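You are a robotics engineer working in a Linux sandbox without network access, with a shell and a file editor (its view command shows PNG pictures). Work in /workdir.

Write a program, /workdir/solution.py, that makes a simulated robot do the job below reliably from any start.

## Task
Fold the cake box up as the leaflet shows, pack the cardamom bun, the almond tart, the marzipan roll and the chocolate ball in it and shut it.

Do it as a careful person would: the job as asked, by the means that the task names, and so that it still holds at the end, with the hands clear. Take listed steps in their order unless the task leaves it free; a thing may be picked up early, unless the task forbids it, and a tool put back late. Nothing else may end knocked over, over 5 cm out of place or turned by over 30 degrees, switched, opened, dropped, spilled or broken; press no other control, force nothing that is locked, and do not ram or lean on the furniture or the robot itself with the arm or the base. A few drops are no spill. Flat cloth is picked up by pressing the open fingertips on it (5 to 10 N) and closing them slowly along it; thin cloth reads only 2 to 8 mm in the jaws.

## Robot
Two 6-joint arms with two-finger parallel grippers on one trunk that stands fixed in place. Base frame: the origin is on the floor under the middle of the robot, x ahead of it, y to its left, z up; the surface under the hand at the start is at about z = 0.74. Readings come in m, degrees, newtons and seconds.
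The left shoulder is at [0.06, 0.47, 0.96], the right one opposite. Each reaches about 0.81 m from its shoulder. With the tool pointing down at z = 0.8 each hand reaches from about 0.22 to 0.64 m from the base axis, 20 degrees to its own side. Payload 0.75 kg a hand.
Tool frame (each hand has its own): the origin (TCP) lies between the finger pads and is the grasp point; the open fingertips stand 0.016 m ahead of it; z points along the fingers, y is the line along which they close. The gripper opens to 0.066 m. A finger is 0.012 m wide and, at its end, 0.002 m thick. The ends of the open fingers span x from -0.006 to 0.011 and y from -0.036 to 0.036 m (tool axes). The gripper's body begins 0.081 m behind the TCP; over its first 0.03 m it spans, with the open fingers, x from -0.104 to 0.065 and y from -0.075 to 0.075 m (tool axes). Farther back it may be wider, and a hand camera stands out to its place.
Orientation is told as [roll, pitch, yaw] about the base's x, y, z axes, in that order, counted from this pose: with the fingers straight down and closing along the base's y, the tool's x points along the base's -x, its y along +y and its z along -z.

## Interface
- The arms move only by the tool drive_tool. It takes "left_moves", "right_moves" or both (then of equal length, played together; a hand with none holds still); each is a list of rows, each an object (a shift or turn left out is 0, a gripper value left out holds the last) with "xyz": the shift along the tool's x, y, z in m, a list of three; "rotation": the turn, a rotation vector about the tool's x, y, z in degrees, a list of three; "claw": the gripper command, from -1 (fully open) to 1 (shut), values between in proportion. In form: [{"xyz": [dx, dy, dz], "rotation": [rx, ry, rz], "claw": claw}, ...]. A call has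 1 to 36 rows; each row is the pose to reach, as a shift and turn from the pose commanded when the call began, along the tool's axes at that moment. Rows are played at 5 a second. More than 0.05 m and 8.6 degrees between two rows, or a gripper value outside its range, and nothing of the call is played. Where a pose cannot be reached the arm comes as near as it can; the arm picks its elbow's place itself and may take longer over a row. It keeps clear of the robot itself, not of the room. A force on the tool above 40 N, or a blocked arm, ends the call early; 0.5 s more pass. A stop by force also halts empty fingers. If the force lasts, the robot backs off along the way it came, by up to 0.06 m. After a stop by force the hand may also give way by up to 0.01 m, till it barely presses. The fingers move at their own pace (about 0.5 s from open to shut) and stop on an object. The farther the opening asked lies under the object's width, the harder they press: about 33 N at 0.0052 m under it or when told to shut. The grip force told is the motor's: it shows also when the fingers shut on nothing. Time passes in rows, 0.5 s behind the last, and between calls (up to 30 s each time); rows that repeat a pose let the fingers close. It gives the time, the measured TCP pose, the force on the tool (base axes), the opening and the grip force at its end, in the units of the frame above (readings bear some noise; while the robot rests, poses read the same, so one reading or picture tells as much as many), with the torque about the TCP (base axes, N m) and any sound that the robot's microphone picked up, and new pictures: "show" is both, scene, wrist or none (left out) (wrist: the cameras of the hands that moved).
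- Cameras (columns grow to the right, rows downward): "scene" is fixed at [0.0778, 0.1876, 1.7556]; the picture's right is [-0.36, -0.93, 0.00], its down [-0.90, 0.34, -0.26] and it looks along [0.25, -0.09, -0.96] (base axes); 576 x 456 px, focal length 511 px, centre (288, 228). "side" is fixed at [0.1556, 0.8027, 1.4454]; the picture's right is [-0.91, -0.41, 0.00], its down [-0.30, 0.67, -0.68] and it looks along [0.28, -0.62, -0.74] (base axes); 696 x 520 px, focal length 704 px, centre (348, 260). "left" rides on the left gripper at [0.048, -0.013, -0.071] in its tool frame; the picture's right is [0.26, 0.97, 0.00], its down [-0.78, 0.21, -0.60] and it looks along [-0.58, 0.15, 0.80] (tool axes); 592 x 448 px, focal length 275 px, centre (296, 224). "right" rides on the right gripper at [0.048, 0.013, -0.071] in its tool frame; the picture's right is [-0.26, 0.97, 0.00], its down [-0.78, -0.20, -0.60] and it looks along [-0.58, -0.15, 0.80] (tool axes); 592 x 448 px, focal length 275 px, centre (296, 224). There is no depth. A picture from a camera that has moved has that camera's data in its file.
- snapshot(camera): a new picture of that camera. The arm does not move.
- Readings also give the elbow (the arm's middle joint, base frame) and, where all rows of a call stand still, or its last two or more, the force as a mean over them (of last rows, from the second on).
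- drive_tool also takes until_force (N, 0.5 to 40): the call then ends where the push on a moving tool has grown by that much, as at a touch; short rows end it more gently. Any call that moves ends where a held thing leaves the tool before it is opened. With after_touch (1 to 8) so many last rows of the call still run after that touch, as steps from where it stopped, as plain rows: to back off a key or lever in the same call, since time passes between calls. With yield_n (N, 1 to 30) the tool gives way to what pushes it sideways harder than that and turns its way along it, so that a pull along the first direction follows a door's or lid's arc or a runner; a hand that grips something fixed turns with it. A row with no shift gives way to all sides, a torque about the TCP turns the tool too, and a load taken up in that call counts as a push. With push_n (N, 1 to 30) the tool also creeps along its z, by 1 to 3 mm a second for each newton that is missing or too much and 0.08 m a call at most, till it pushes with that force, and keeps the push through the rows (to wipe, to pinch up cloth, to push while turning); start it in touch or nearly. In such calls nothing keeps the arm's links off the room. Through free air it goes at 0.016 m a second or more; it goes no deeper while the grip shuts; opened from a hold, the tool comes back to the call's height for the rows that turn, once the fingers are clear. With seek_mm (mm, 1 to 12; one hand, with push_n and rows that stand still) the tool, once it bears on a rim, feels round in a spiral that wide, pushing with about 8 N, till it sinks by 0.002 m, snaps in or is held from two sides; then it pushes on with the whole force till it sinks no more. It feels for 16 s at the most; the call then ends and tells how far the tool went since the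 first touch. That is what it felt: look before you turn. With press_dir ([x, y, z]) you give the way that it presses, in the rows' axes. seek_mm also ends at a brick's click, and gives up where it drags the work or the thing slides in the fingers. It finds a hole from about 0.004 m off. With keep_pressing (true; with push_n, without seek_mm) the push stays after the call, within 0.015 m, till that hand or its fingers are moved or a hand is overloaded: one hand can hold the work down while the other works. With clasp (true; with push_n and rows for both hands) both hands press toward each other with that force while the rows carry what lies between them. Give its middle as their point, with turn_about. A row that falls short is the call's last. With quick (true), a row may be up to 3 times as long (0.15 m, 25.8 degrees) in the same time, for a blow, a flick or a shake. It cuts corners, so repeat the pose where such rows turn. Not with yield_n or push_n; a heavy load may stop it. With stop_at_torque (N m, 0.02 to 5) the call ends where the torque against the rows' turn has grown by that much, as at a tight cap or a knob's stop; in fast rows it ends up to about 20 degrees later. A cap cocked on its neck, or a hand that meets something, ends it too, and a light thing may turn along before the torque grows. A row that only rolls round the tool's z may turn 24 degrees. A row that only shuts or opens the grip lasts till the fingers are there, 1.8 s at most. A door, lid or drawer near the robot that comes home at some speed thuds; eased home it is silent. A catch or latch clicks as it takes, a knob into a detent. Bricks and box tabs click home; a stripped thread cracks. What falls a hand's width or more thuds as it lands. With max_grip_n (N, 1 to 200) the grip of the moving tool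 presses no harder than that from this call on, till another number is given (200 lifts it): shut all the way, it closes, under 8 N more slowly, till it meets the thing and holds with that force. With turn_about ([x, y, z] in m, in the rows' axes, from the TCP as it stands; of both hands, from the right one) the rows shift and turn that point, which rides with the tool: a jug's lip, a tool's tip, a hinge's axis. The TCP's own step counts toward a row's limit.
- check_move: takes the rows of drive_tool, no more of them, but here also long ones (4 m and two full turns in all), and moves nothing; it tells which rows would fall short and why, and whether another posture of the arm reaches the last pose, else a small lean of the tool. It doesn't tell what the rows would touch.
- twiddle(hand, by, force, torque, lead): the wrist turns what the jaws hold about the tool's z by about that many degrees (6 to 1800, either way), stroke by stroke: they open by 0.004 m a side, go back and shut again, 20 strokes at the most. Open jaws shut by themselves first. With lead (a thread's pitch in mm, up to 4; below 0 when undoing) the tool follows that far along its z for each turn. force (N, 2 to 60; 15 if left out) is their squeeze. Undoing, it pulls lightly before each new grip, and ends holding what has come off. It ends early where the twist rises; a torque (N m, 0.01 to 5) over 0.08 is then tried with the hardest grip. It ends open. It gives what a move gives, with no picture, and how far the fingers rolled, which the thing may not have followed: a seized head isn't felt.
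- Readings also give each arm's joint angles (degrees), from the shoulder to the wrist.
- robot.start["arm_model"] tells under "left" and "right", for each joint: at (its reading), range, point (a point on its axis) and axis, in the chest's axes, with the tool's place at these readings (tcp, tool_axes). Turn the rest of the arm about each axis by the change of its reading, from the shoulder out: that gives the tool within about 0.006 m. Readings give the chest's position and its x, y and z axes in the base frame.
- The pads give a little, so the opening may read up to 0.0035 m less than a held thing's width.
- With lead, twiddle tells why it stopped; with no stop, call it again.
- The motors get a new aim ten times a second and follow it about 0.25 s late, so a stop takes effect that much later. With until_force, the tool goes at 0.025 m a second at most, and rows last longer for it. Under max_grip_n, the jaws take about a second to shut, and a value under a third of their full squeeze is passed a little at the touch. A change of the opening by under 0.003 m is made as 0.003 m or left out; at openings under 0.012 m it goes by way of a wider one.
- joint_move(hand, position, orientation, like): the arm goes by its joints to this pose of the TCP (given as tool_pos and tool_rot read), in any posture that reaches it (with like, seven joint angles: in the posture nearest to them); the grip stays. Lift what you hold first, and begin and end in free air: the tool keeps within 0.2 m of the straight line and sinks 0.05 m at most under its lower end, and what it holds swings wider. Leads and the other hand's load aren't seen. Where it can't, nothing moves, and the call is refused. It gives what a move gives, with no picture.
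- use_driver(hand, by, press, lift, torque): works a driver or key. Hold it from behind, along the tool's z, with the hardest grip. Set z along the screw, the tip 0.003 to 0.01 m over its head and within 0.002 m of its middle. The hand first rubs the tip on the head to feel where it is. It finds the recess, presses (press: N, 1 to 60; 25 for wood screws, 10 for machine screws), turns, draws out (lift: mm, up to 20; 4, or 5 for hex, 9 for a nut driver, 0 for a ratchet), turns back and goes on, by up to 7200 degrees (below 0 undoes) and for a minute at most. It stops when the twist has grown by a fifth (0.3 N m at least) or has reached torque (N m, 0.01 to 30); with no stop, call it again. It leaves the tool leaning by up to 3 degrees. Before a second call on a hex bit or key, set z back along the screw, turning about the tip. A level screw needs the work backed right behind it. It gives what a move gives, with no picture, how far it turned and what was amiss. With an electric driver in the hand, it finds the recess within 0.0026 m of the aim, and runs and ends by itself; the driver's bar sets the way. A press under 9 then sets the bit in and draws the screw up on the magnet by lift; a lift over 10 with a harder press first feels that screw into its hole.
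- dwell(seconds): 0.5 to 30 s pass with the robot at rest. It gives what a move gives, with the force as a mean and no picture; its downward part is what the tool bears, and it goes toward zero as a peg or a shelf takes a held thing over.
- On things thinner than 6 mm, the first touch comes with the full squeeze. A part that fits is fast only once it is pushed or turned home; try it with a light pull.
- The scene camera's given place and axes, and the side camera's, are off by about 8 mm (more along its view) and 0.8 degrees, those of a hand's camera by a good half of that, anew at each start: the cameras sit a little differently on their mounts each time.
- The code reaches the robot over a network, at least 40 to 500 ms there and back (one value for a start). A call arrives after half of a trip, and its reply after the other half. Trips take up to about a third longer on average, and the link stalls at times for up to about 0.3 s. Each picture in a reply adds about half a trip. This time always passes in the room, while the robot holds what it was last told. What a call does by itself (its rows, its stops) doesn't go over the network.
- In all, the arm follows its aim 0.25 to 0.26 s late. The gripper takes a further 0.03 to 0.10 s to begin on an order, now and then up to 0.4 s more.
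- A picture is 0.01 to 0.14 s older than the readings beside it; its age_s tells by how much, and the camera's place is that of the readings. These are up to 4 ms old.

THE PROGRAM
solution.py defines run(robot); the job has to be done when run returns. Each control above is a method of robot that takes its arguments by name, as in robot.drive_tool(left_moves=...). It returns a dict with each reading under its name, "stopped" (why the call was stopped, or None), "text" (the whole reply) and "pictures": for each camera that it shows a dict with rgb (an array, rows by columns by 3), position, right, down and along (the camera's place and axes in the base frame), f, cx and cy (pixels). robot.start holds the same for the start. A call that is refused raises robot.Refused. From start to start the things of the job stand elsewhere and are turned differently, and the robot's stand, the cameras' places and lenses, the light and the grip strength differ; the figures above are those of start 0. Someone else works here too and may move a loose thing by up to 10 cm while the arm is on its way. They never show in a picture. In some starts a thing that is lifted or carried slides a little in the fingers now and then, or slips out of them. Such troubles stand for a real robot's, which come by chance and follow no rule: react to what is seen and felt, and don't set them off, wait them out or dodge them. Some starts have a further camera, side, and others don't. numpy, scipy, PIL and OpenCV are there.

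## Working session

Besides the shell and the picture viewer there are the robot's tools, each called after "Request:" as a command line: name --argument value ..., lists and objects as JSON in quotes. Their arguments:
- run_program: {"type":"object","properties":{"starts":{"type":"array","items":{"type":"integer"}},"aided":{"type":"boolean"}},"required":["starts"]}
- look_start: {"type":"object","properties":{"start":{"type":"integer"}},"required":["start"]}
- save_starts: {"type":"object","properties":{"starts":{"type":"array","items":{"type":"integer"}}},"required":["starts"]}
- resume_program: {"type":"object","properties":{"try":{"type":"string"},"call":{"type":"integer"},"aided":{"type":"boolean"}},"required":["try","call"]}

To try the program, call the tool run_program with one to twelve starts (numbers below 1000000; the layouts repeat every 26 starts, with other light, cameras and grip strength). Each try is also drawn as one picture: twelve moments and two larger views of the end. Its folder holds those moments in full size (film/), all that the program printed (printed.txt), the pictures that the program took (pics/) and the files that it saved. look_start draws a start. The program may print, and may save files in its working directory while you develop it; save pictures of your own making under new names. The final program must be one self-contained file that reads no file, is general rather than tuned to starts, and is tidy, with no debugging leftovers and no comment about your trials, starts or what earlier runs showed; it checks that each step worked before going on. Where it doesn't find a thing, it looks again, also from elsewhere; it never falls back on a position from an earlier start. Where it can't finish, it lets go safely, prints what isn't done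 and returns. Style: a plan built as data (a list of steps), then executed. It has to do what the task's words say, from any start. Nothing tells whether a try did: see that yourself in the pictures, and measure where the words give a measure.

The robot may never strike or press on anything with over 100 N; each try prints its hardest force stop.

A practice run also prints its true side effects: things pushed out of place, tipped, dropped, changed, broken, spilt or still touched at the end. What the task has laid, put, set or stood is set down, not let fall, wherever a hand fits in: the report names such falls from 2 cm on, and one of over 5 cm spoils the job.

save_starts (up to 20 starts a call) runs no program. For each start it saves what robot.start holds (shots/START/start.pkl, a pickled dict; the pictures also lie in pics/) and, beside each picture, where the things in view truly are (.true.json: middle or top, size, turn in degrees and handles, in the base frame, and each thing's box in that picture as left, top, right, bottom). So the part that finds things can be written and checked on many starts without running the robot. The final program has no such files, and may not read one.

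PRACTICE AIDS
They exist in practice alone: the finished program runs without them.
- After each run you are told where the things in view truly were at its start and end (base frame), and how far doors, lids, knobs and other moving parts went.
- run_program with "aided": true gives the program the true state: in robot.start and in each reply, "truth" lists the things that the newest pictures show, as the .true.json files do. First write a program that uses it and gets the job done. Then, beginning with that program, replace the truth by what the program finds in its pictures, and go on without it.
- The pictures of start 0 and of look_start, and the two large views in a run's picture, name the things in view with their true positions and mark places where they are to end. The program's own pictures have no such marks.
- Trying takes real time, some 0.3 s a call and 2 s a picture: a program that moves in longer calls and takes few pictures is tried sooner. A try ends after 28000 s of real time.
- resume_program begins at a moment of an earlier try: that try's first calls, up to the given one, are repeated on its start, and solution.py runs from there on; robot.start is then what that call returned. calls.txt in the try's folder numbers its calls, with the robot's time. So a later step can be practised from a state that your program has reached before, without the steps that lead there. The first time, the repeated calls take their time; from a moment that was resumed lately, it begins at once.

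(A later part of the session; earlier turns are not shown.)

```bash
cd /workdir && for s in 157 158 160 161 163 167 171 175 179 181; do echo "## $s"; sed -n '/=== STEP 14/,/=== STEP 15/p' runs/083_start$s/log.txt | grep -E "roll_front<lock_front r|clinch|CLICK|click|ease r" | tail -n +5 | cut -c1-150 | head -14; done
```

```text
## 157
  2173 roll_front<lock_front r 2437.2 [-25.9 -42.9 37.4] e -0.3 -4.6 -5.3 / -1.4 -0.0 0.4 ff 0 -0 -4 F -5 -14 6 b -1 w 41.4 0.2
  2175 roll_front<lock_front r 2439.9 [-24.8 -50.5 10.8] e 0.7 -5.6 -7.7 / -1.6 0.3 0.4 ff 0 -0 -6 F -5 -17 6 b -3 w 33.8 1.8
  2177 roll_front<lock_front r 2442.2 [-25.5 -51.0 13.9] e 0.0 -0.2 -3.0 / -0.5 0.3 0.1 ff 0 0 0 F -7 -18 1 b -7 w 30.4 1.8
  2179 roll_front<lock_front r 2444.3 [-25.7 -54.2 14.1] e -0.1 2.1 -3.0 / 0.3 0.0 0.3 ff 0 0 0 F 3 11 0 b 6 w 22.4 14.5
  2181 roll_front<lock_front r 2446.9 [-25.8 -58.3 14.5] e -0.3 2.4 -2.5 / 0.2 0.0 0.3 ff 0 0 0 F 8 28 -2 b 10 w 18.6 18.0
  2183 clinch<clinch r 2449.1 [-25.7 -67.8 15.3] e -0.2 1.0 -1.7 / 0.1 0.0 0.3 ff 0 0 0 F 6 24 -1 b 9 w 8.4 18.5
  2185 clinch<clinch r 2451.4 [-25.7 -67.9 15.3] e -0.2 0.9 -1.7 / 0.1 -0.1 0.3 ff 0 0 0 F 5 20 -2 b 7 w 8.4 18.9
  2187 build<clinch r 2452.9 [-25.4 -67.9 14.9] e 0.1 0.9 0.6 / 0.3 -0.2 0.3 ff 0 0 -16 F 6 21 18 b 28 w 8.4 19.0
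  2189 build<clinch r 2454.5 [-25.1 -68.3 14.6] e 0.4 0.5 0.3 / 0.3 -0.2 0.3 ff 0 0 -12 F 0 5 12 b 16 w 8.4 19.3
  2191 build<clinch r 2456.0 [-25.1 -68.3 14.5] e 0.4 0.5 0.2 / 0.4 -0.1 0.4 ff 0 0 -17 F 6 24 19 b 30 w 8.4 19.2
  2193 build<clinch r 2457.5 [-25.1 -68.4 14.3] e 0.4 0.4 0.0 / 0.3 -0.1 0.4 ff 0 0 -13 F -4 -6 12 b 11 w 8.4 19.4
  2195 build<clinch r 2459.1 [-25.0 -68.4 14.1] e 0.5 0.4 -0.2 / 0.3 -0.1 0.4 ff 0 0 -19 F 8 26 20 b 30 w 8.4 19.1
TEXT 2197 ['heard: click, click']
  2197 <genexpr><ease r 2460.9 [-25.3 -68.4 14.0] e 0.2 0.4 -0.3 / 0.4 -0.1 0.4 ff 0 0 0 F 2 9 0 b 6 w 8.4 19.0
## 158
  1554 roll_front<lock_front r 1900.5 [-27.4 -44.8 38.2] e -2.0 -6.4 -4.4 / -1.4 -0.2 0.5 ff 0 -0 -4 F -7 -15 7 b -0 w 41.2 0.5
  1556 roll_front<lock_front r 1903.4 [-25.3 -50.6 11.3] e 0.0 -6.0 -7.4 / -1.1 -0.1 0.4 ff 0 -0 -6 F -6 -15 6 b -1 w 34.4 1.7
  1558 roll_front<lock_front r 1905.7 [-26.1 -52.4 13.4] e -1.0 -1.1 -3.5 / -0.2 0.1 0.1 ff 0 0 0 F -1 -2 4 b 1 w 29.5 2.3
  1560 roll_front<lock_front r 1907.9 [-26.2 -54.9 13.6] e -1.0 1.1 -3.5 / 0.2 -0.2 0.3 ff 0 0 0 F 4 13 1 b 7 w 23.0 14.2
  1562 roll_front<lock_front r 1910.2 [-26.6 -59.9 13.9] e -1.4 1.1 -3.2 / 0.4 -0.1 0.5 ff 0 0 0 F 0 6 -3 b 1 w 17.9 15.1
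  1564 clinch<clinch r 1912.5 [-26.0 -68.5 14.2] e -0.8 0.3 -2.7 / -0.2 0.1 0.4 ff 0 0 0 F 7 24 -1 b 10 w 8.4 18.2
  1566 clinch<clinch r 1914.8 [-26.0 -68.5 14.3] e -0.8 0.3 -2.6 / -0.1 0.0 0.4 ff 0 0 0 F 5 20 -1 b 8 w 8.4 18.5
  1568 build<clinch r 1916.6 [-25.6 -68.6 13.8] e -0.4 0.1 0.5 / -0.0 0.1 0.6 ff 0 0 -16 F 4 18 19 b 27 w 8.6 19.0
  1570 build<clinch r 1918.3 [-25.6 -68.7 13.5] e -0.4 -0.0 0.2 / -0.0 0.1 0.5 ff 0 0 -12 F -2 -0 15 b 16 w 8.6 18.9
TEXT 1572 ['heard: click, click']
  1572 build<clinch r 1919.9 [-25.9 -68.5 12.2] e -0.7 0.2 -1.1 / 0.2 -0.1 0.5 ff 0 0 -18 F 6 23 22 b 32 w 8.6 18.6
  1574 <genexpr><ease r 1921.8 [-25.9 -68.6 12.2] e -0.7 0.1 -1.1 / -0.1 0.1 0.5 ff 0 0 0 F -7 -18 -1 b -10 w 8.6 19.3
  1576 <genexpr><ease r 1925.7 [-23.2 -57.1 103.8] e 2.1 -4.3 -9.1 / -1.2 0.2 0.3 ff 0 0 0 F -0 -2 -7 b -2 w 40.5 0.1
## 160
  1439 roll_front<lock_front r 1473.9 [-26.0 -41.8 36.9] e -0.8 -3.5 -5.7 / -1.5 -0.4 0.4 ff 0 -0 -4 F -7 -16 5 b -2 w 41.4 0.5
  1441 roll_front<lock_front r 1476.5 [-23.7 -50.4 10.5] e 1.4 -5.6 -8.1 / -1.4 -0.3 0.2 ff 0 -0 -6 F -6 -15 5 b -2 w 33.9 0.6
  1443 roll_front<lock_front r 1478.4 [-24.4 -51.1 14.8] e 0.5 -0.2 -2.1 / -0.3 -0.3 -0.4 ff 0 0 0 F -6 -18 1 b -7 w 30.2 1.4
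  1445 roll_front<lock_front r 1480.3 [-24.5 -54.3 14.9] e 0.5 1.8 -2.1 / 0.3 -0.4 -0.2 ff 0 0 0 F 8 24 -0 b 10 w 22.7 14.3
  1447 roll_front<lock_front r 1482.2 [-24.5 -58.6 15.1] e 0.5 2.1 -1.9 / 0.4 -0.5 -0.1 ff 0 0 0 F -3 -3 -6 b -6 w 18.5 17.3
  1449 clinch<clinch r 1484.1 [-24.3 -68.5 15.4] e 0.7 0.4 -1.6 / -0.0 -0.3 -0.0 ff 0 0 0 F 7 22 -2 b 7 w 8.1 28.8
  1451 clinch<clinch r 1486.0 [-24.3 -68.2 15.4] e 0.7 0.4 -1.6 / 0.1 -0.3 0.1 ff 0 0 0 F 5 21 -2 b 7 w 8.7 14.2
  1453 build<clinch r 1487.8 [-24.4 -68.3 14.3] e 0.6 0.3 -0.1 / 0.4 -0.6 0.3 ff 0 0 -16 F 8 21 16 b 25 w 8.7 13.4
TEXT 1455 ['heard: click, click']
  1455 <genexpr><ease r 1489.3 [-24.4 -68.4 14.3] e 0.6 0.3 -0.1 / -0.1 -0.5 0.3 ff 0 0 0 F -8 -19 0 b -9 w 8.7 12.9
  1457 <genexpr><ease r 1493.7 [-25.9 -55.5 108.7] e -0.9 -2.4 -5.3 / -1.1 -0.1 0.1 ff 0 0 0 F -0 -2 -8 b -3 w 39.8 0.0
## 161
  1492 roll_front<lock_front r 1540.5 [-24.8 -43.3 36.5] e -2.5 -5.1 -6.1 / -1.6 -0.1 0.5 ff 0 -0 -4 F -7 -16 6 b -1 w 41.5 0.4
  1494 roll_front<lock_front r 1543.0 [-23.1 -50.2 10.6] e -0.9 -5.7 -7.9 / -1.9 0.1 0.2 ff 0 -0 -6 F -7 -20 4 b -5 w 34.6 0.7
  1496 roll_front<lock_front r 1544.8 [-24.4 -51.4 14.0] e -2.1 0.1 -2.9 / -0.5 0.1 0.3 ff 0 0 0 F -8 -22 2 b -7 w 29.0 1.4
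  1498 roll_front<lock_front r 1546.8 [-24.3 -53.4 14.2] e -2.0 2.6 -2.8 / 0.1 -0.1 0.4 ff 0 0 0 F 1 6 -0 b 4 w 23.0 12.4
  1500 roll_front<lock_front r 1548.6 [-24.4 -57.5 14.7] e -2.2 3.0 -2.3 / 0.3 -0.1 0.5 ff 0 0 0 F 9 29 0 b 12 w 19.0 18.7
  1502 clinch<clinch r 1551.0 [-24.5 -67.6 14.9] e -2.3 1.2 -2.1 / -0.1 -0.1 0.7 ff 0 0 0 F -0 4 -2 b 1 w 8.4 20.9
  1504 clinch<clinch r 1552.9 [-24.5 -67.5 15.0] e -2.3 1.2 -2.0 / -0.1 -0.1 0.6 ff 0 0 0 F -0 6 -4 b 0 w 8.6 11.6
TEXT 1506 ['heard: click, click']
  1506 build<clinch r 1554.2 [-24.4 -67.4 13.4] e -2.2 1.1 -0.6 / 0.5 -0.3 0.4 ff 0 0 -16 F 7 20 14 b 23 w 8.9 12.8
  1508 <genexpr><ease r 1555.7 [-24.3 -67.6 13.5] e -2.1 1.1 -0.5 / 0.5 -0.3 0.4 ff 0 0 0 F 0 2 0 b 3 w 8.6 12.3
  1510 <genexpr><ease r 1559.2 [-21.8 -54.8 107.9] e 0.5 -1.7 -5.8 / -1.1 0.1 0.3 ff 0 0 0 F -2 -4 -7 b -3 w 39.8 0.1
## 163
  1576 roll_front<lock_front r 1374.3 [-25.6 -42.1 37.2] e -2.6 -3.8 -5.5 / -1.4 -0.3 0.5 ff 0 -0 -4 F -9 -17 6 b -2 w 41.4 0.4
  1578 roll_front<lock_front r 1376.5 [-23.9 -49.8 10.4] e -1.1 -5.2 -8.2 / -1.5 -0.3 0.1 ff 0 -0 -6 F -7 -17 5 b -3 w 34.4 0.9
  1580 roll_front<lock_front r 1378.1 [-24.9 -50.2 14.3] e -2.0 0.8 -2.6 / -0.4 -0.3 0.2 ff 0 0 0 F -7 -21 2 b -8 w 30.0 1.5
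  1582 roll_front<lock_front r 1379.7 [-25.0 -53.7 14.3] e -2.2 2.2 -2.7 / 0.0 -0.5 0.1 ff 0 0 0 F 2 11 1 b 6 w 23.1 12.5
  1584 roll_front<lock_front r 1381.4 [-25.0 -57.1 14.4] e -2.2 3.0 -2.7 / 0.1 -0.2 0.1 ff 0 0 0 F 9 29 -2 b 10 w 19.7 19.3
  1586 clinch<clinch r 1383.5 [-24.9 -65.9 14.9] e -2.0 1.8 -2.1 / 0.1 -0.3 0.3 ff 0 0 0 F 3 14 -1 b 5 w 10.6 13.1
  1588 clinch<clinch r 1385.1 [-24.7 -67.9 14.7] e -1.9 0.8 -2.2 / -0.1 -0.3 0.3 ff 0 0 0 F 6 18 -3 b 6 w 8.7 10.4
TEXT 1590 ['heard: click, click']
  1590 build<clinch r 1386.1 [-24.5 -67.9 13.5] e -1.6 0.6 -0.3 / 0.0 -0.3 0.4 ff 0 0 -16 F -3 1 17 b 19 w 9.0 11.2
  1592 <genexpr><ease r 1387.4 [-24.6 -67.9 13.2] e -1.7 0.7 -0.6 / 0.0 -0.3 0.3 ff 0 0 0 F -2 -4 2 b 1 w 8.8 10.6
  1594 <genexpr><ease r 1391.7 [-23.4 -55.8 107.6] e -0.6 -2.8 -5.7 / -1.0 -0.3 0.2 ff 0 0 0 F -1 -2 -8 b -3 w 40.0 0.1
## 167
  2535 roll_front<lock_front r 2225.2 [-24.7 -43.6 36.3] e -1.6 -5.4 -6.3 / -1.7 -0.2 0.5 ff 0 -0 -4 F -7 -15 6 b -1 w 41.5 0.7
  2537 roll_front<lock_front r 2227.4 [-24.1 -51.7 10.4] e -1.1 -6.9 -8.1 / -1.8 0.1 0.4 ff 0 -0 -6 F -6 -16 6 b -2 w 34.0 1.4
  2539 roll_front<lock_front r 2229.0 [-24.6 -52.8 14.4] e -1.7 -1.6 -2.4 / -0.6 -0.2 0.1 ff 0 0 0 F -7 -19 2 b -6 w 29.5 1.3
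  2541 roll_front<lock_front r 2230.6 [-24.8 -54.8 15.8] e -1.8 1.2 -1.2 / -0.3 -0.3 0.2 ff 0 0 0 F 6 25 1 b 11 w 23.0 13.5
  2543 roll_front<lock_front r 2232.7 [-24.6 -57.9 15.8] e -1.6 2.2 -1.3 / 0.2 -0.2 0.3 ff 0 0 0 F 6 21 -5 b 4 w 19.8 19.6
  2545 clinch<clinch r 2234.9 [-24.2 -69.1 16.5] e -1.2 -0.2 -0.4 / -0.6 -0.1 0.4 ff 0 0 0 F -0 5 -4 b -1 w 8.3 25.8
  2547 clinch<clinch r 2236.5 [-24.1 -68.9 16.5] e -1.1 -0.3 -0.4 / -0.6 -0.0 0.6 ff 0 0 0 F -0 6 -5 b -1 w 8.8 12.4
TEXT 2549 ['heard: click, click']
  2549 build<clinch r 2237.5 [-24.4 -68.8 14.0] e -1.4 -0.2 -1.5 / -0.1 -0.0 0.4 ff 0 0 -16 F 4 13 12 b 19 w 8.8 12.8
  2551 <genexpr><ease r 2238.7 [-24.3 -68.9 14.1] e -1.3 -0.3 -1.4 / -0.1 -0.0 0.5 ff 0 0 0 F -3 -2 0 b 1 w 8.8 12.5
  2553 <genexpr><ease r 2242.3 [-21.2 -56.6 104.0] e 1.8 -3.3 -11.0 / -1.7 0.2 0.5 ff 0 0 0 F 1 0 -7 b -2 w 39.5 0.0
## 171
  1882 roll_front<lock_front r 1614.0 [-23.4 -43.1 39.6] e 1.2 -4.5 -3.0 / -1.4 -0.5 0.6 ff 0 -0 -4 F -6 -16 5 b -2 w 40.7 0.5
  1884 roll_front<lock_front r 1616.2 [-22.9 -49.4 12.7] e 1.5 -4.8 -5.9 / -1.5 0.1 0.4 ff 0 -0 -6 F -6 -15 4 b -3 w 34.5 0.5
  1886 roll_front<lock_front r 1617.8 [-24.3 -50.8 17.8] e 0.0 1.0 0.9 / -0.1 -0.1 0.1 ff 0 0 0 F -8 -19 3 b -6 w 28.3 1.1
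  1888 roll_front<lock_front r 1619.5 [-24.3 -53.8 17.9] e 0.0 2.5 1.0 / -0.1 -0.1 0.1 ff 0 0 0 F 5 20 -0 b 5 w 22.4 12.4
  1890 roll_front<lock_front r 1621.1 [-24.3 -56.0 17.9] e 0.0 4.0 0.9 / 0.4 -0.3 0.3 ff 0 0 0 F 7 26 -4 b 7 w 20.0 17.4
  1892 clinch<clinch r 1623.2 [-24.2 -66.9 19.1] e 0.1 1.8 2.1 / 0.1 -0.1 0.4 ff 0 0 0 F 6 22 -2 b 8 w 8.5 16.8
  1894 clinch<clinch r 1624.8 [-24.2 -66.9 19.1] e 0.1 1.8 2.1 / 0.1 -0.1 0.4 ff 0 0 0 F 5 20 -3 b 5 w 8.5 17.5
  1896 build<clinch r 1625.8 [-24.2 -67.0 19.1] e 0.1 1.7 1.0 / 0.1 0.0 0.5 ff 0 0 -16 F 1 6 10 b 14 w 8.5 17.6
  1898 build<clinch r 1626.8 [-24.2 -67.2 19.0] e 0.1 1.5 0.9 / 0.1 0.1 0.4 ff 0 0 -22 F 6 19 14 b 23 w 8.5 18.2
  1900 <genexpr><ease r 1628.2 [-24.2 -67.2 19.1] e 0.1 1.5 1.0 / 0.1 0.0 0.5 ff 0 0 0 F -3 -4 -7 b -7 w 8.5 18.6
  1902 clinch<clinch r 1629.8 [-24.0 -67.2 19.2] e 0.3 1.5 2.2 / 0.1 -0.1 0.5 ff 0 0 0 F -1 0 -4 b -2 w 8.5 17.9
  1904 clinch<clinch r 1631.4 [-24.0 -67.2 19.2] e 0.4 1.5 2.2 / -0.0 -0.1 0.5 ff 0 0 0 F -1 1 -4 b -2 w 8.5 17.9
  1906 build<clinch r 1632.4 [-24.0 -67.4 18.7] e 0.4 1.4 0.5 / 0.2 0.0 0.5 ff 0 0 -19 F 8 27 16 b 27 w 8.5 18.4
  1908 <genexpr><ease r 1633.6 [-24.0 -67.4 19.1] e 0.3 1.3 0.9 / 0.1 -0.2 0.6 ff 0 0 0 F -2 -2 -9 b -7 w 8.5 18.0
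## 175
  1855 roll_front<lock_front r 1918.9 [-24.9 -43.5 37.4] e -0.1 -5.1 -5.4 / -1.1 -0.1 0.4 ff 0 -0 -4 F -7 -16 6 b -1 w 41.4 0.8
  1857 roll_front<lock_front r 1921.4 [-24.3 -50.5 10.8] e 0.3 -6.4 -7.9 / -1.4 0.1 -0.0 ff 0 -0 -6 F -6 -16 5 b -3 w 35.4 0.6
  1859 roll_front<lock_front r 1923.3 [-25.2 -52.2 13.3] e -0.5 -1.0 -3.6 / -0.4 -0.1 0.2 ff 0 0 0 F -6 -15 1 b -6 w 29.7 2.0
  1861 roll_front<lock_front r 1925.3 [-25.7 -53.7 14.2] e -1.1 2.4 -2.8 / 0.0 -0.1 0.2 ff 0 0 0 F 6 26 -0 b 7 w 22.8 14.4
  1863 roll_front<lock_front r 1927.2 [-25.8 -57.4 14.2] e -1.1 3.1 -2.9 / 0.5 -0.2 0.4 ff 0 0 0 F 7 26 -4 b 7 w 18.9 17.3
  1865 clinch<clinch r 1929.1 [-25.3 -67.4 15.3] e -0.7 1.4 -1.7 / 0.0 -0.2 0.4 ff 0 0 0 F 8 27 -2 b 10 w 8.3 28.3
  1867 clinch<clinch r 1931.0 [-25.3 -67.4 15.4] e -0.7 1.3 -1.7 / 0.1 -0.2 0.5 ff 0 0 0 F 5 20 -4 b 5 w 8.5 14.2
  1869 build<clinch r 1932.8 [-25.3 -67.7 14.5] e -0.6 1.0 0.1 / 0.2 -0.0 0.4 ff 0 0 -16 F 4 20 16 b 24 w 8.7 13.5
  1871 <genexpr><ease r 1934.4 [-25.3 -67.7 14.4] e -0.6 1.0 -0.0 / 0.2 -0.0 0.4 ff 0 0 0 F -2 1 -1 b 1 w 8.7 12.8
  1873 clinch<clinch r 1936.3 [-25.1 -67.9 16.6] e -0.5 0.9 -0.3 / -0.1 -0.1 0.6 ff 0 0 0 F -3 -1 -9 b -6 w 8.3 33.4
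  1875 clinch<clinch r 1938.2 [-25.2 -67.9 16.9] e -0.5 0.8 -0.1 / -0.1 0.0 0.5 ff 0 0 0 F 0 9 -9 b -1 w 8.5 17.7
  1877 build<clinch r 1940.0 [-25.4 -68.7 14.4] e -0.8 0.0 -1.5 / -0.4 0.1 0.4 ff 0 0 -19 F 3 10 12 b 14 w 8.5 16.2
TEXT 1879 ['heard: click, click']
  1879 build<clinch r 1941.4 [-25.5 -68.5 13.2] e -0.9 0.2 -2.7 / -0.2 0.2 0.3 ff 0 0 -25 F 10 31 20 b 27 w 8.7 16.0
## 179
  1279 roll_front<lock_front r 1324.2 [-26.2 -42.2 37.2] e -2.5 -3.9 -5.6 / -1.4 -0.1 0.8 ff 0 -0 -4 F -7 -16 5 b -3 w 41.5 0.5
  1281 roll_front<lock_front r 1326.7 [-23.8 -49.7 9.3] e -0.2 -5.1 -9.3 / -1.7 -0.2 0.3 ff 0 -0 -6 F -8 -19 6 b -3 w 34.4 1.0
  1283 roll_front<lock_front r 1328.6 [-24.0 -49.6 13.5] e -0.5 1.5 -3.4 / -0.6 -0.1 0.3 ff 0 0 0 F -7 -19 2 b -7 w 29.8 1.3
  1285 roll_front<lock_front r 1330.6 [-24.5 -53.1 13.3] e -1.0 2.5 -3.6 / -0.5 -0.2 0.5 ff 0 0 0 F 8 24 -2 b 8 w 23.9 11.8
  1287 roll_front<lock_front r 1332.4 [-24.3 -56.6 13.6] e -0.8 3.4 -3.4 / -0.1 -0.1 0.4 ff 0 0 0 F 8 25 -5 b 6 w 20.1 18.9
  1289 clinch<clinch r 1334.3 [-24.3 -60.5 13.7] e -0.7 4.3 -3.3 / 0.2 -0.3 0.5 ff 0 0 0 F 6 24 -7 b 3 w 16.4 18.5
  1291 clinch<clinch r 1336.2 [-24.2 -61.1 13.7] e -0.7 3.9 -3.3 / 0.2 -0.1 0.5 ff 0 0 0 F 5 21 -8 b 2 w 16.1 10.6
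  1293 build<clinch r 1337.7 [-23.9 -61.9 13.8] e -0.4 3.3 0.9 / 0.7 -0.4 0.6 ff 0 0 -16 F 7 27 18 b 30 w 15.5 11.0
  1295 build<clinch r 1339.0 [-23.9 -62.1 13.6] e -0.4 3.3 0.7 / 0.7 -0.4 0.6 ff 0 0 -10 F -4 -5 11 b 10 w 15.2 10.3
  1297 build<clinch r 1340.7 [-23.9 -62.3 13.6] e -0.4 3.2 0.7 / 0.7 -0.4 0.5 ff 0 0 -16 F 0 5 18 b 22 w 14.9 10.5
  1299 <genexpr><ease r 1342.2 [-24.0 -62.3 13.5] e -0.5 3.2 0.6 / 0.7 -0.4 0.5 ff 0 0 0 F 5 16 4 b 12 w 14.9 10.4
  1301 clinch<clinch r 1344.1 [-24.4 -69.7 13.9] e -0.9 -1.0 -3.0 / -0.5 -0.2 0.5 ff 0 0 0 F 3 8 -8 b -2 w 8.7 13.6
  1303 clinch<clinch r 1346.0 [-24.4 -69.8 14.2] e -0.9 -1.1 -2.7 / -0.5 -0.2 0.5 ff 0 0 0 F 2 9 -6 b -0 w 8.7 14.1
TEXT 1305 ['heard: click, click']
## 181
  1914 roll_front<lock_front r 2085.3 [-22.6 -42.8 36.3] e 0.2 -4.7 -6.4 / -1.7 -0.2 0.7 ff 0 -0 -4 F -8 -18 5 b -3 w 41.7 0.7
  1916 roll_front<lock_front r 2088.0 [-22.4 -50.7 9.2] e 0.3 -6.0 -9.3 / -1.9 0.1 0.6 ff 0 -0 -6 F -4 -11 4 b -2 w 34.2 1.1
  1918 roll_front<lock_front r 2090.1 [-23.2 -51.3 14.4] e -0.6 -0.1 -2.4 / -0.7 0.2 0.3 ff 0 0 0 F -9 -23 2 b -8 w 29.7 1.5
  1920 roll_front<lock_front r 2092.1 [-23.2 -53.7 14.0] e -0.6 2.4 -3.1 / 0.1 -0.0 0.3 ff 0 0 0 F 9 28 -1 b 11 w 22.8 13.9
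  1922 roll_front<lock_front r 2094.1 [-23.2 -58.0 14.4] e -0.6 2.7 -2.7 / 0.2 0.0 0.4 ff 0 0 0 F 7 28 -3 b 9 w 18.6 17.3
  1924 clinch<clinch r 2096.2 [-23.1 -67.6 14.9] e -0.5 1.2 -2.1 / -0.4 -0.0 0.4 ff 0 0 0 F 6 20 -3 b 6 w 8.4 19.2
  1926 clinch<clinch r 2098.4 [-23.1 -67.7 15.0] e -0.5 1.1 -2.0 / -0.4 -0.0 0.4 ff 0 0 0 F 4 15 -5 b 2 w 8.4 18.9
  1928 build<clinch r 2100.1 [-23.1 -67.6 14.4] e -0.6 1.2 0.3 / 0.1 -0.1 0.5 ff 0 0 -16 F 8 28 17 b 29 w 8.4 19.2
  1930 build<clinch r 2101.5 [-23.1 -67.8 14.2] e -0.6 1.0 0.1 / 0.1 -0.1 0.5 ff 0 0 -11 F 2 11 11 b 16 w 8.4 18.6
  1932 build<clinch r 2103.2 [-23.1 -67.8 13.9] e -0.6 1.0 -0.2 / 0.1 -0.1 0.6 ff 0 0 -16 F -3 -4 15 b 15 w 8.4 18.9
TEXT 1934 ['heard: click, click']
  1934 build<clinch r 2104.6 [-23.3 -67.9 13.5] e -0.7 0.9 -0.6 / 0.1 -0.1 0.6 ff 0 0 -21 F 3 15 21 b 27 w 8.4 19.3
  1936 <genexpr><ease r 2106.3 [-23.2 -67.9 13.7] e -0.7 0.9 -0.3 / -0.1 0.0 0.6 ff 0 0 0 F -8 -13 1 b -5 w 8.4 18.8
  1938 <genexpr><ease r 2110.2 [-20.6 -54.2 106.6] e 2.1 -1.0 -7.0 / -1.2 0.1 0.6 ff 0 0 0 F -2 -6 -8 b -4 w 39.6 0.0
```

```bash
cd /workdir && ls runs/083_start166 | grep -v '\.ck' | head; sed -n 1,75p fin/hook.py | cut -c1-220
```

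```text
calls.txt
film
film.png
log.txt
pics
printed.txt
solution.py


# ================================================================ dev hook (logging, checkpoints)
import pickle, sys, time, traceback, os
RESUME, FIRST, LAST, SETUP, UNTIL = None, None, 99, None, 1e9
LOG = open('log.txt', 'w')
np.set_printoptions(suppress=True, linewidth=250, precision=3)
def log(*a): print(*a, file=LOG, flush=True)
def r0(v): return ' '.join('%.0f' % x for x in np.ravel(v))
def r1(v): return ' '.join('%.1f' % x for x in np.ravel(v))
def tname(n): return 'cake box ' + {'flap': 'lid flap', 'right wing': 'right lid wing', 'left wing': 'left lid wing'}.get(n, n)
def short(n): return ''.join(w[0] for w in n.split())
class Halt(BaseException): pass
class Proxy:
    def __init__(s, robot):
        s.r, s.n, s.start, s.truth, s.fresh, s.t, s.pose, s.step = robot, 0, robot.start, {}, {}, 0, None, 0
        s.note(robot.start)
    def note(s, r):
        s.t = r.get('time_s', s.t)
        if r.get('truth') and r.get('pictures'):
            s.fresh = {t['name']: t for t in r['truth']}; s.truth.update(s.fresh); s.frame()
    def __getattr__(s, name):
        f = getattr(s.r, name)
        def g(**k):
            r = f(**k); s.n += 1; s.note(r)
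            if name == 'check_move' and 'short' in r['text']: log('SHORT', r['text'][:300].replace('\n', '|'))
            if name == 'drive_tool':
                extra = [l for l in r['text'].split('\n') if not l.startswith(('left', 'right', 'time_s', 'chest', 'stops so far', 'stopped in row')) or 'short' in l]
                if extra: log('TEXT', s.n, extra)
                if r['stopped']: log('STOP', s.n, r['stopped'][:70])
            return r
        return g
    def ang(s, n): return s.truth.get('cake box ' + n, {'now': 0})['now']
    def frame(s):
        T = s.fresh; flat = lambda *ns: all(abs(s.ang(n)) < 2.5 for n in ns); A = []; P = []; D = []
        K = {'right side': (91.4, 0, -90), 'left side': (-91.4, 0, 90), 'front wall': (0, -76.5, 180), 'back wall': (0, 76.6, 0)}
        if flat('front wall'): K['wall top'] = (0, -129.7, 180)
        if flat('back wall'): K['lid'] = (0, 130, 0)
        if flat('back wall', 'lid'): K.update({'right lid wing': (86.3, 201.5, -90), 'left lid wing': (-86.3, 201.5, 90), 'lid flap': (0, 273, 0)})
        if 'cake box' in T: A.append(0); P.append(complex(*T['cake box']['centre'][:2])); D.append(np.exp(1j * np.radians(T['cake box']['yaw'])))
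        for k, (x, y, a) in K.items():
            t = T.get('cake box ' + k)
            if t: A.append(complex(x, y) / 1000); P.append(complex(*t['pivot'][:2])); D.append(complex(*t['axis'][:2]) * np.exp(-1j * np.radians(a)))
        if A:
            A = np.array(A); P = np.array(P); r = ((P - P.mean()) * np.conj(A - A.mean())).sum() + np.mean(D) * .015; r /= abs(r); c = P.mean() - r * A.mean()
            s.pose = [1000 * c.real, 1000 * c.imag, np.degrees(np.angle(r))]
    def state(s):
        return np.r_[s.pose, [sum(s.truth.get(tname(k), {'now': 0})['now'] for k in [n] + ['wall top'] * (n == 'inner wall')) for n in CREASES]]
P = None; JOB = None
def callers(n=3):
    f, out = sys._getframe(2), []
    while f and len(out) < n:
        if f.f_code.co_name not in ('move', 'g', 'go', '_move', 'wrapped', '_look', 'carry_out', '_carry_out', '<listcomp>'): out.append(f.f_code.co_name)
        f = f.f_back
    return '<'.join(out)
def report(job, tag):
    est = job.box; T = P.state() if P.pose is not None else est; d = est - T
    ang = ' '.join(f'{short(n)}{T[SLOT[n]]:.0f}' + (f'({d[SLOT[n]]:+.0f})' if abs(d[SLOT[n]]) > 2.5 else '') for n in CREASES if abs(T[SLOT[n]]) > 1.5 or abs(d[SLOT[n]]) > 2.5)
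    tilt = P.truth.get('cake box', {}).get('tilt')
    log(tag, P.n, f't{P.t:.0f}', r0(T[:3]), 'd', r1(d[:3]), ang, f'TILT{tilt}' if tilt else '')
def save(job):
    arms = {h: dict(a.__dict__, drive=(tuple(a.drive.aim), *a.drive[1:])) for h, a in job.arms.items()}
    rest = {k: v for k, v in job.__dict__.items() if k not in ('rig', 'arms', 'room')}
    pickle.dump(dict(arms=arms, job=rest, room=None if job.room is None else np.int8(np.clip(job.room, -100, 100)), n=P.n, truth=P.truth, pose=P.pose, step=P.step,
                     rig=dict(clicks=job.rig.clicks, scene_pose=job.rig.scene_pose, gains=job.rig.gains)), open(f'{P.n}.ck', 'wb'))
def load(job, f):
    d = pickle.load(open(f'/workdir/runs/{f}.ck', 'rb'))
    for h, v in d['arms'].items():
        job.arms[h].__dict__.update(v, drive=Drive(Aim(*v['drive'][0]), *v['drive'][1:]))
    job.__dict__.update(d['job']); job.rig.__dict__.update(d['rig']); job.room = None if d['room'] is None else np.float32(d['room'])
    P.n, P.truth, P.pose, P.step = d['n'], d['truth'], d['pose'], d['step']
_rigmove = Rig.move
def _move(self, ways, *a, **k):
    ok = _rigmove(self, ways, *a, **k)
    for h in ways:
```

```bash
cd /workdir && for d in runs/082_start* runs/083_start*; do f=$d/log.txt; echo "## $d $(sed -n '/=== STEP 14/,$p' $f | grep -m1 -n 'click' | cut -c1-40)"; sed -n '/=== STEP 14/,$p' $f | awk '/GLANCE/{g=$0} /travel<roll_front r/{print g; exit}' | cut -c1-150; sed -n '/=== STEP 14/,$p' $f | grep -m9 "roll_front<lock_front r" | tail -n +2 | awk '{printf "%s,%s w%s/%s | ", $6,$7,$(NF-1),$NF} END{print ""}'; done
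```

```text
## runs/082_start130 1:=== STEP 14 roll the inner wall over a
GLANCE l 1583 t2010 328 114 -5 d 6.3 -1.9 -0.2 fw46 iw21 f41 rs88 rfe85 rbe81 rw72 ls88 lfe86 lbe82 lw87 
-62.3,73.5] w0.0/26.0 | -48.8,58.6] w37.3/1.3 | -44.0,36.1] w41.4/0.5 | -50.2,7.8] w34.7/2.1 | -50.9,5.7] w31.0/1.0 | -57.4,3.0] w19.4/13.3 | -62.6,3.3] w14.2/18.6 | -84.8,77.4] w0.0/25.1 | 
## runs/082_start133 1:=== STEP 14 roll the inner wall over a
GLANCE l 2323 t2506 332 111 -4 d 1.4 -2.4 -0.2 fw46 iw18 f54 rs87 rfe84 rbe79 rw88(-5) ls88 lfe86 lbe83 lw90 
-62.8,74.1] w0.0/22.5 | -49.0,58.2] w37.1/1.0 | -44.3,36.5] w41.3/0.3 | -51.7,7.2] w34.5/2.1 | -51.8,3.2] w31.9/0.8 | -55.9,3.3] w21.6/12.7 | -68.7,3.3] w8.6/19.6 | 
## runs/082_start136 1:=== STEP 14 roll the inner wall over a
GLANCE l 2056 t1916 334 111 -5 d 0.9 -2.2 -0.8 fw46 iw14 f55 rs88 rfe85 rbe79 rw88 ls89 lfe86 lbe81 lw82 
-62.9,74.3] w0.0/23.3 | -49.0,60.7] w37.4/2.1 | -43.7,37.9] w41.5/0.5 | -51.7,8.4] w34.3/1.8 | -51.3,6.3] w31.7/1.9 | -54.3,6.5] w23.6/13.2 | -63.6,7.0] w13.8/15.5 | 
## runs/082_start138 1:=== STEP 14 roll the inner wall over a
GLANCE l 1384 t1432 335 109 -5 d 2.2 1.5 0.1 fw46 iw18 f62 rs88 rfe85 rbe82 rw72 ls89 lfe86 lbe71 lw90 
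-61.4,75.8] w0.0/19.7 | -47.4,60.1] w37.2/2.3 | -42.4,37.3] w41.4/0.8 | -50.4,10.2] w34.4/1.4 | -50.3,7.2] w31.1/1.0 | -54.9,7.3] w23.0/13.1 | -62.2,7.2] w15.4/15.9 | 
## runs/082_start139 

## runs/082_start142 1:=== STEP 14 roll the inner wall over a
GLANCE l 1324 t1298 332 109 -6 d 2.7 -0.5 0.5 fw46 iw17 f63 rs87 rfe84 rbe82 rw89(-3) ls89 lfe86 lbe81 lw88 
-60.1,78.4] w0.0/25.9 | -46.7,61.8] w37.1/1.2 | -40.8,40.3] w41.3/0.1 | -48.3,11.4] w34.7/1.2 | -48.6,9.5] w30.8/0.6 | -50.9,8.7] w24.5/13.9 | -56.0,9.5] w19.2/16.9 | 
## runs/082_start143 1:=== STEP 14 roll the inner wall over a
GLANCE l 1268 t1091 336 117 -5 d -1.6 -4.2 -0.4 fw44 iw16 f61 rs88 rfe85 rbe81 rw91 ls86 lfe84 lbe67 lw86 
-61.6,74.6] w0.0/21.7 | -44.2,67.9] w37.2/1.4 | -42.8,38.1] w41.4/0.1 | -51.9,10.5] w34.2/1.4 | -51.0,7.9] w31.6/1.4 | -52.7,8.0] w24.6/13.3 | -59.7,8.0] w17.6/16.6 | 
## runs/082_start144 1:=== STEP 14 roll the inner wall over a
GLANCE l 1805 t1555 328 113 -4 d 4.8 -4.3 -0.5 fw46 iw18 f61 rs87 rfe84 rbe80 rw87(-3) ls87 lfe84 lbe80 lw83 
-60.1,77.1] w0.0/26.1 | -46.4,61.8] w37.4/1.2 | -42.5,39.2] w41.4/0.3 | -46.0,19.3] w34.3/1.9 | -49.1,9.9] w31.9/1.5 | -56.7,7.4] w21.3/11.9 | -68.0,6.5] w9.5/16.6 | -89.7,77.3] w0.0/25.3 | 
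## runs/082_start148 1:=== STEP 14 roll the inner wall over a
GLANCE l 1735 t1551 329 111 -4 d 6.1 -2.1 -0.0 fw44 iw19 f60 rs87 rfe84 rbe80 rw90 ls89 lfe86 lbe81 lw88 
-61.4,76.3] w0.0/25.7 | -48.3,59.5] w37.1/0.8 | -43.5,37.8] w41.3/0.8 | -50.4,10.6] w34.8/1.8 | -51.0,6.1] w31.1/1.4 | -56.5,2.9] w21.3/12.1 | -68.5,2.9] w9.4/15.0 | -88.2,79.5] w0.0/23.7 | 
## runs/082_start150 1:=== STEP 14 roll the inner wall over a
GLANCE l 2731 t2778 345 104 -5 d -10.2 5.2 0.1 fw46 iw18(-3) f62 rs88 rfe86 rbe78 rw88(-9) ls89 lfe87 lbe81 lw88 
-60.9,76.4] w0.0/22.9 | -45.6,61.8] w37.4/0.7 | -41.7,38.6] w41.6/0.6 | -50.1,9.2] w34.4/2.2 | -50.2,6.1] w31.9/1.3 | -56.8,4.2] w18.3/11.1 | -66.5,3.1] w8.4/21.8 | -91.3,78.7] w0.0/21.6 | 
## runs/082_start151 1:=== STEP 14 roll the inner wall over a
GLANCE l 2183 t2055 329 110 -5 d 6.8 -0.0 0.3 fw46 iw17 f46 rs89 rfe86 rbe80 rw90(-4) ls88 lfe85 lbe81 lw86 
-61.4,76.2] w0.0/24.0 | -47.2,60.5] w37.2/1.0 | -43.1,35.6] w41.4/0.7 | -49.7,6.9] w34.3/2.4 | -49.6,4.6] w31.7/1.2 | -53.5,3.6] w21.3/12.5 | -60.4,3.8] w14.5/17.4 | -86.0,80.5] w0.0/22.6 | 
## runs/082_start154 1:=== STEP 14 roll the inner wall over a
GLANCE l 1416 t1213 334 111 -5 d 3.7 -1.5 -0.0 fw45 iw19 f55 rs89 rfe86 rbe80 rw85(-4) ls88 lfe85 lbe80 lw87(-3) 
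-61.5,73.3] w0.0/24.1 | -47.9,56.9] w37.5/0.7 | -43.7,36.0] w41.5/0.7 | -50.3,7.3] w34.4/2.4 | -50.6,3.8] w31.9/1.1 | -53.1,3.6] w22.3/15.5 | -59.4,3.7] w16.1/17.4 | -91.8,76.7] w0.0/26.0 | 
## runs/083_start157 1:=== STEP 14 roll the inner wall over a
GLANCE l 2149 t2403 335 106 -6 d 2.8 -0.2 -0.4 fw45 iw15 f63 rs88 rfe85 rbe80 rw90(-5) ls88 lfe86 lbe80 lw88 
-59.9,76.3] w0.0/25.5 | -48.1,61.3] w37.2/1.3 | -42.9,37.4] w41.4/0.2 | -50.5,10.8] w33.8/1.8 | -51.0,13.9] w30.4/1.8 | -54.2,14.1] w22.4/14.5 | -58.3,14.5] w18.6/18.0 | 
## runs/083_start158 1:=== STEP 14 roll the inner wall over a
GLANCE l 1532 t1866 341 112 -5 d -4.6 -1.6 0.1 fw43 iw12 f42 rs87 rfe84 rbe82 rw87(-4) ls88 lfe85 lbe83 lw82 
-64.2,74.6] w0.0/20.4 | -49.3,59.2] w37.0/1.0 | -44.8,38.2] w41.2/0.5 | -50.6,11.3] w34.4/1.7 | -52.4,13.4] w29.5/2.3 | -54.9,13.6] w23.0/14.2 | -59.9,13.9] w17.9/15.1 | 
## runs/083_start160 1:=== STEP 14 roll the inner wall over a
GLANCE l 1419 t1446 337 113 -5 d -1.3 -1.8 0.5 fw48 iw12 f60 rs88 rfe85 rbe79 rw89 ls86 lfe85 lbe71 lw85 
-61.1,75.2] w0.0/26.0 | -42.7,69.1] w37.2/1.8 | -41.8,36.9] w41.4/0.5 | -50.4,10.5] w33.9/0.6 | -51.1,14.8] w30.2/1.4 | -54.3,14.9] w22.7/14.3 | -58.6,15.1] w18.5/17.3 | 
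## runs/083_start161 1:=== STEP 14 roll the inner wall over a
GLANCE l 1472 t1512 336 113 -5 d -2.9 -1.8 -0.1 fw46 iw17 f61 rs88 rfe85 rbe82 rw90(-5) ls88 lfe86 lbe83 lw88(-4) 
-62.5,75.1] w0.0/17.2 | -47.9,59.1] w37.4/2.2 | -43.3,36.5] w41.5/0.4 | -50.2,10.6] w34.6/0.7 | -51.4,14.0] w29.0/1.4 | -53.4,14.2] w23.0/12.4 | -57.5,14.7] w19.0/18.7 | 
## runs/083_start163 1:=== STEP 14 roll the inner wall over a
GLANCE l 1554 t1347 333 110 -5 d -0.0 -0.0 0.2 fw46 iw16 f58 rs88(-3) rfe85 rbe81 rw88(-5) ls88 lfe85 lbe81 lw85 
-61.8,74.6] w0.0/17.1 | -47.4,59.4] w37.2/1.2 | -42.1,37.2] w41.4/0.4 | -49.8,10.4] w34.4/0.9 | -50.2,14.3] w30.0/1.5 | -53.7,14.3] w23.1/12.5 | -57.1,14.4] w19.7/19.3 | 
## runs/083_start166 1:=== STEP 14 roll the inner wall over a
GLANCE l 1367 t1548 337 113 -6 d -1.5 -0.9 0.6 fw46 iw22 f62 rs87 rfe84 rbe81 rw90 ls88 lfe85 lbe82 lw90 
-60.7,74.6] w0.0/23.9 | -48.2,58.5] w37.2/1.2 | -43.6,37.0] w41.5/0.8 | -46.1,17.7] w34.4/1.4 | -50.7,11.7] w29.8/4.0 | -59.7,8.6] w17.0/10.8 | -68.0,7.5] w8.4/17.9 | -115.3,22.9] w65.7/0.0 | 
## runs/083_start167 1:=== STEP 14 roll the inner wall over a
GLANCE l 2515 t2199 337 111 -5 d -2.2 -0.4 -0.1 fw45 iw14 f41 rs88 rfe84 rbe79 rw90 ls87 lfe86 lbe82 lw90 
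-62.4,75.2] w0.0/21.7 | -48.9,58.6] w37.2/1.3 | -43.6,36.3] w41.5/0.7 | -51.7,10.4] w34.0/1.4 | -52.8,14.4] w29.5/1.3 | -54.8,15.8] w23.0/13.5 | -57.9,15.8] w19.8/19.6 | 
## runs/083_start171 1:=== STEP 14 roll the inner wall over a
GLANCE l 1864 t1590 330 113 -4 d 5.1 -3.4 -0.2 fw46 iw18 f58 rs90 rfe86 rbe80 rw90 ls89 lfe86 lbe81 lw89 
-61.3,76.9] w0.0/25.6 | -46.9,63.0] w37.6/2.0 | -43.1,39.6] w40.7/0.5 | -49.4,12.7] w34.5/0.5 | -50.8,17.8] w28.3/1.1 | -53.8,17.9] w22.4/12.4 | -56.0,17.9] w20.0/17.4 | 
## runs/083_start173 1:=== STEP 14 roll the inner wall over a
GLANCE l 1757 t1602 334 105 -6 d 0.7 2.7 0.1 fw46 iw18 f59 rs89 rfe86 rbe81 rw87(-5) ls86 lfe87 lbe81 lw86(-3) 
-60.8,76.0] w0.0/22.8 | -46.0,61.7] w37.4/0.9 | -42.4,38.1] w41.7/0.9 | -48.2,11.3] w34.3/1.6 | -49.2,12.8] w30.4/3.2 | -59.7,8.7] w16.8/10.1 | -67.6,8.5] w8.2/22.1 | -111.8,27.4] w65.5/0.2 | 
## runs/083_start175 1:=== STEP 14 roll the inner wall over a
GLANCE l 1835 t1890 339 111 -5 d -3.2 -1.3 -0.3 fw45 iw15 f62 rs89 rfe85 rbe80 rw90(-4) ls88 lfe86 lbe81 lw89 
-62.9,75.3] w0.0/25.9 | -49.6,58.7] w37.3/1.2 | -43.5,37.4] w41.4/0.8 | -50.5,10.8] w35.4/0.6 | -52.2,13.3] w29.7/2.0 | -53.7,14.2] w22.8/14.4 | -57.4,14.2] w18.9/17.3 | 
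## runs/083_start179 1:=== STEP 14 roll the inner wall over a
GLANCE l 1255 t1293 335 107 -6 d -0.4 2.5 0.9 fw46 iw16(+3) f66 rs88 rfe85 rbe82 rw88(-3) ls89 lfe86 lbe82 lw90 
-61.1,73.9] w0.0/15.8 | -46.5,59.6] w37.2/2.0 | -42.2,37.2] w41.5/0.5 | -49.7,9.3] w34.4/1.0 | -49.6,13.5] w29.8/1.3 | -53.1,13.3] w23.9/11.8 | -56.6,13.6] w20.1/18.9 | 
## runs/083_start181 1:=== STEP 14 roll the inner wall over a
GLANCE l 1894 t2055 342 112 -5 d -8.8 -1.9 0.3 fw46 iw17 f64 rs88 rfe85 rbe79 rw83(-10) ls89 lfe86 lbe71 lw85 
-61.2,74.2] w0.0/21.4 | -47.4,60.6] w37.5/1.5 | -42.8,36.3] w41.7/0.7 | -50.7,9.2] w34.2/1.1 | -51.3,14.4] w29.7/1.5 | -53.7,14.0] w22.8/13.9 | -58.0,14.4] w18.6/17.3 | 
```

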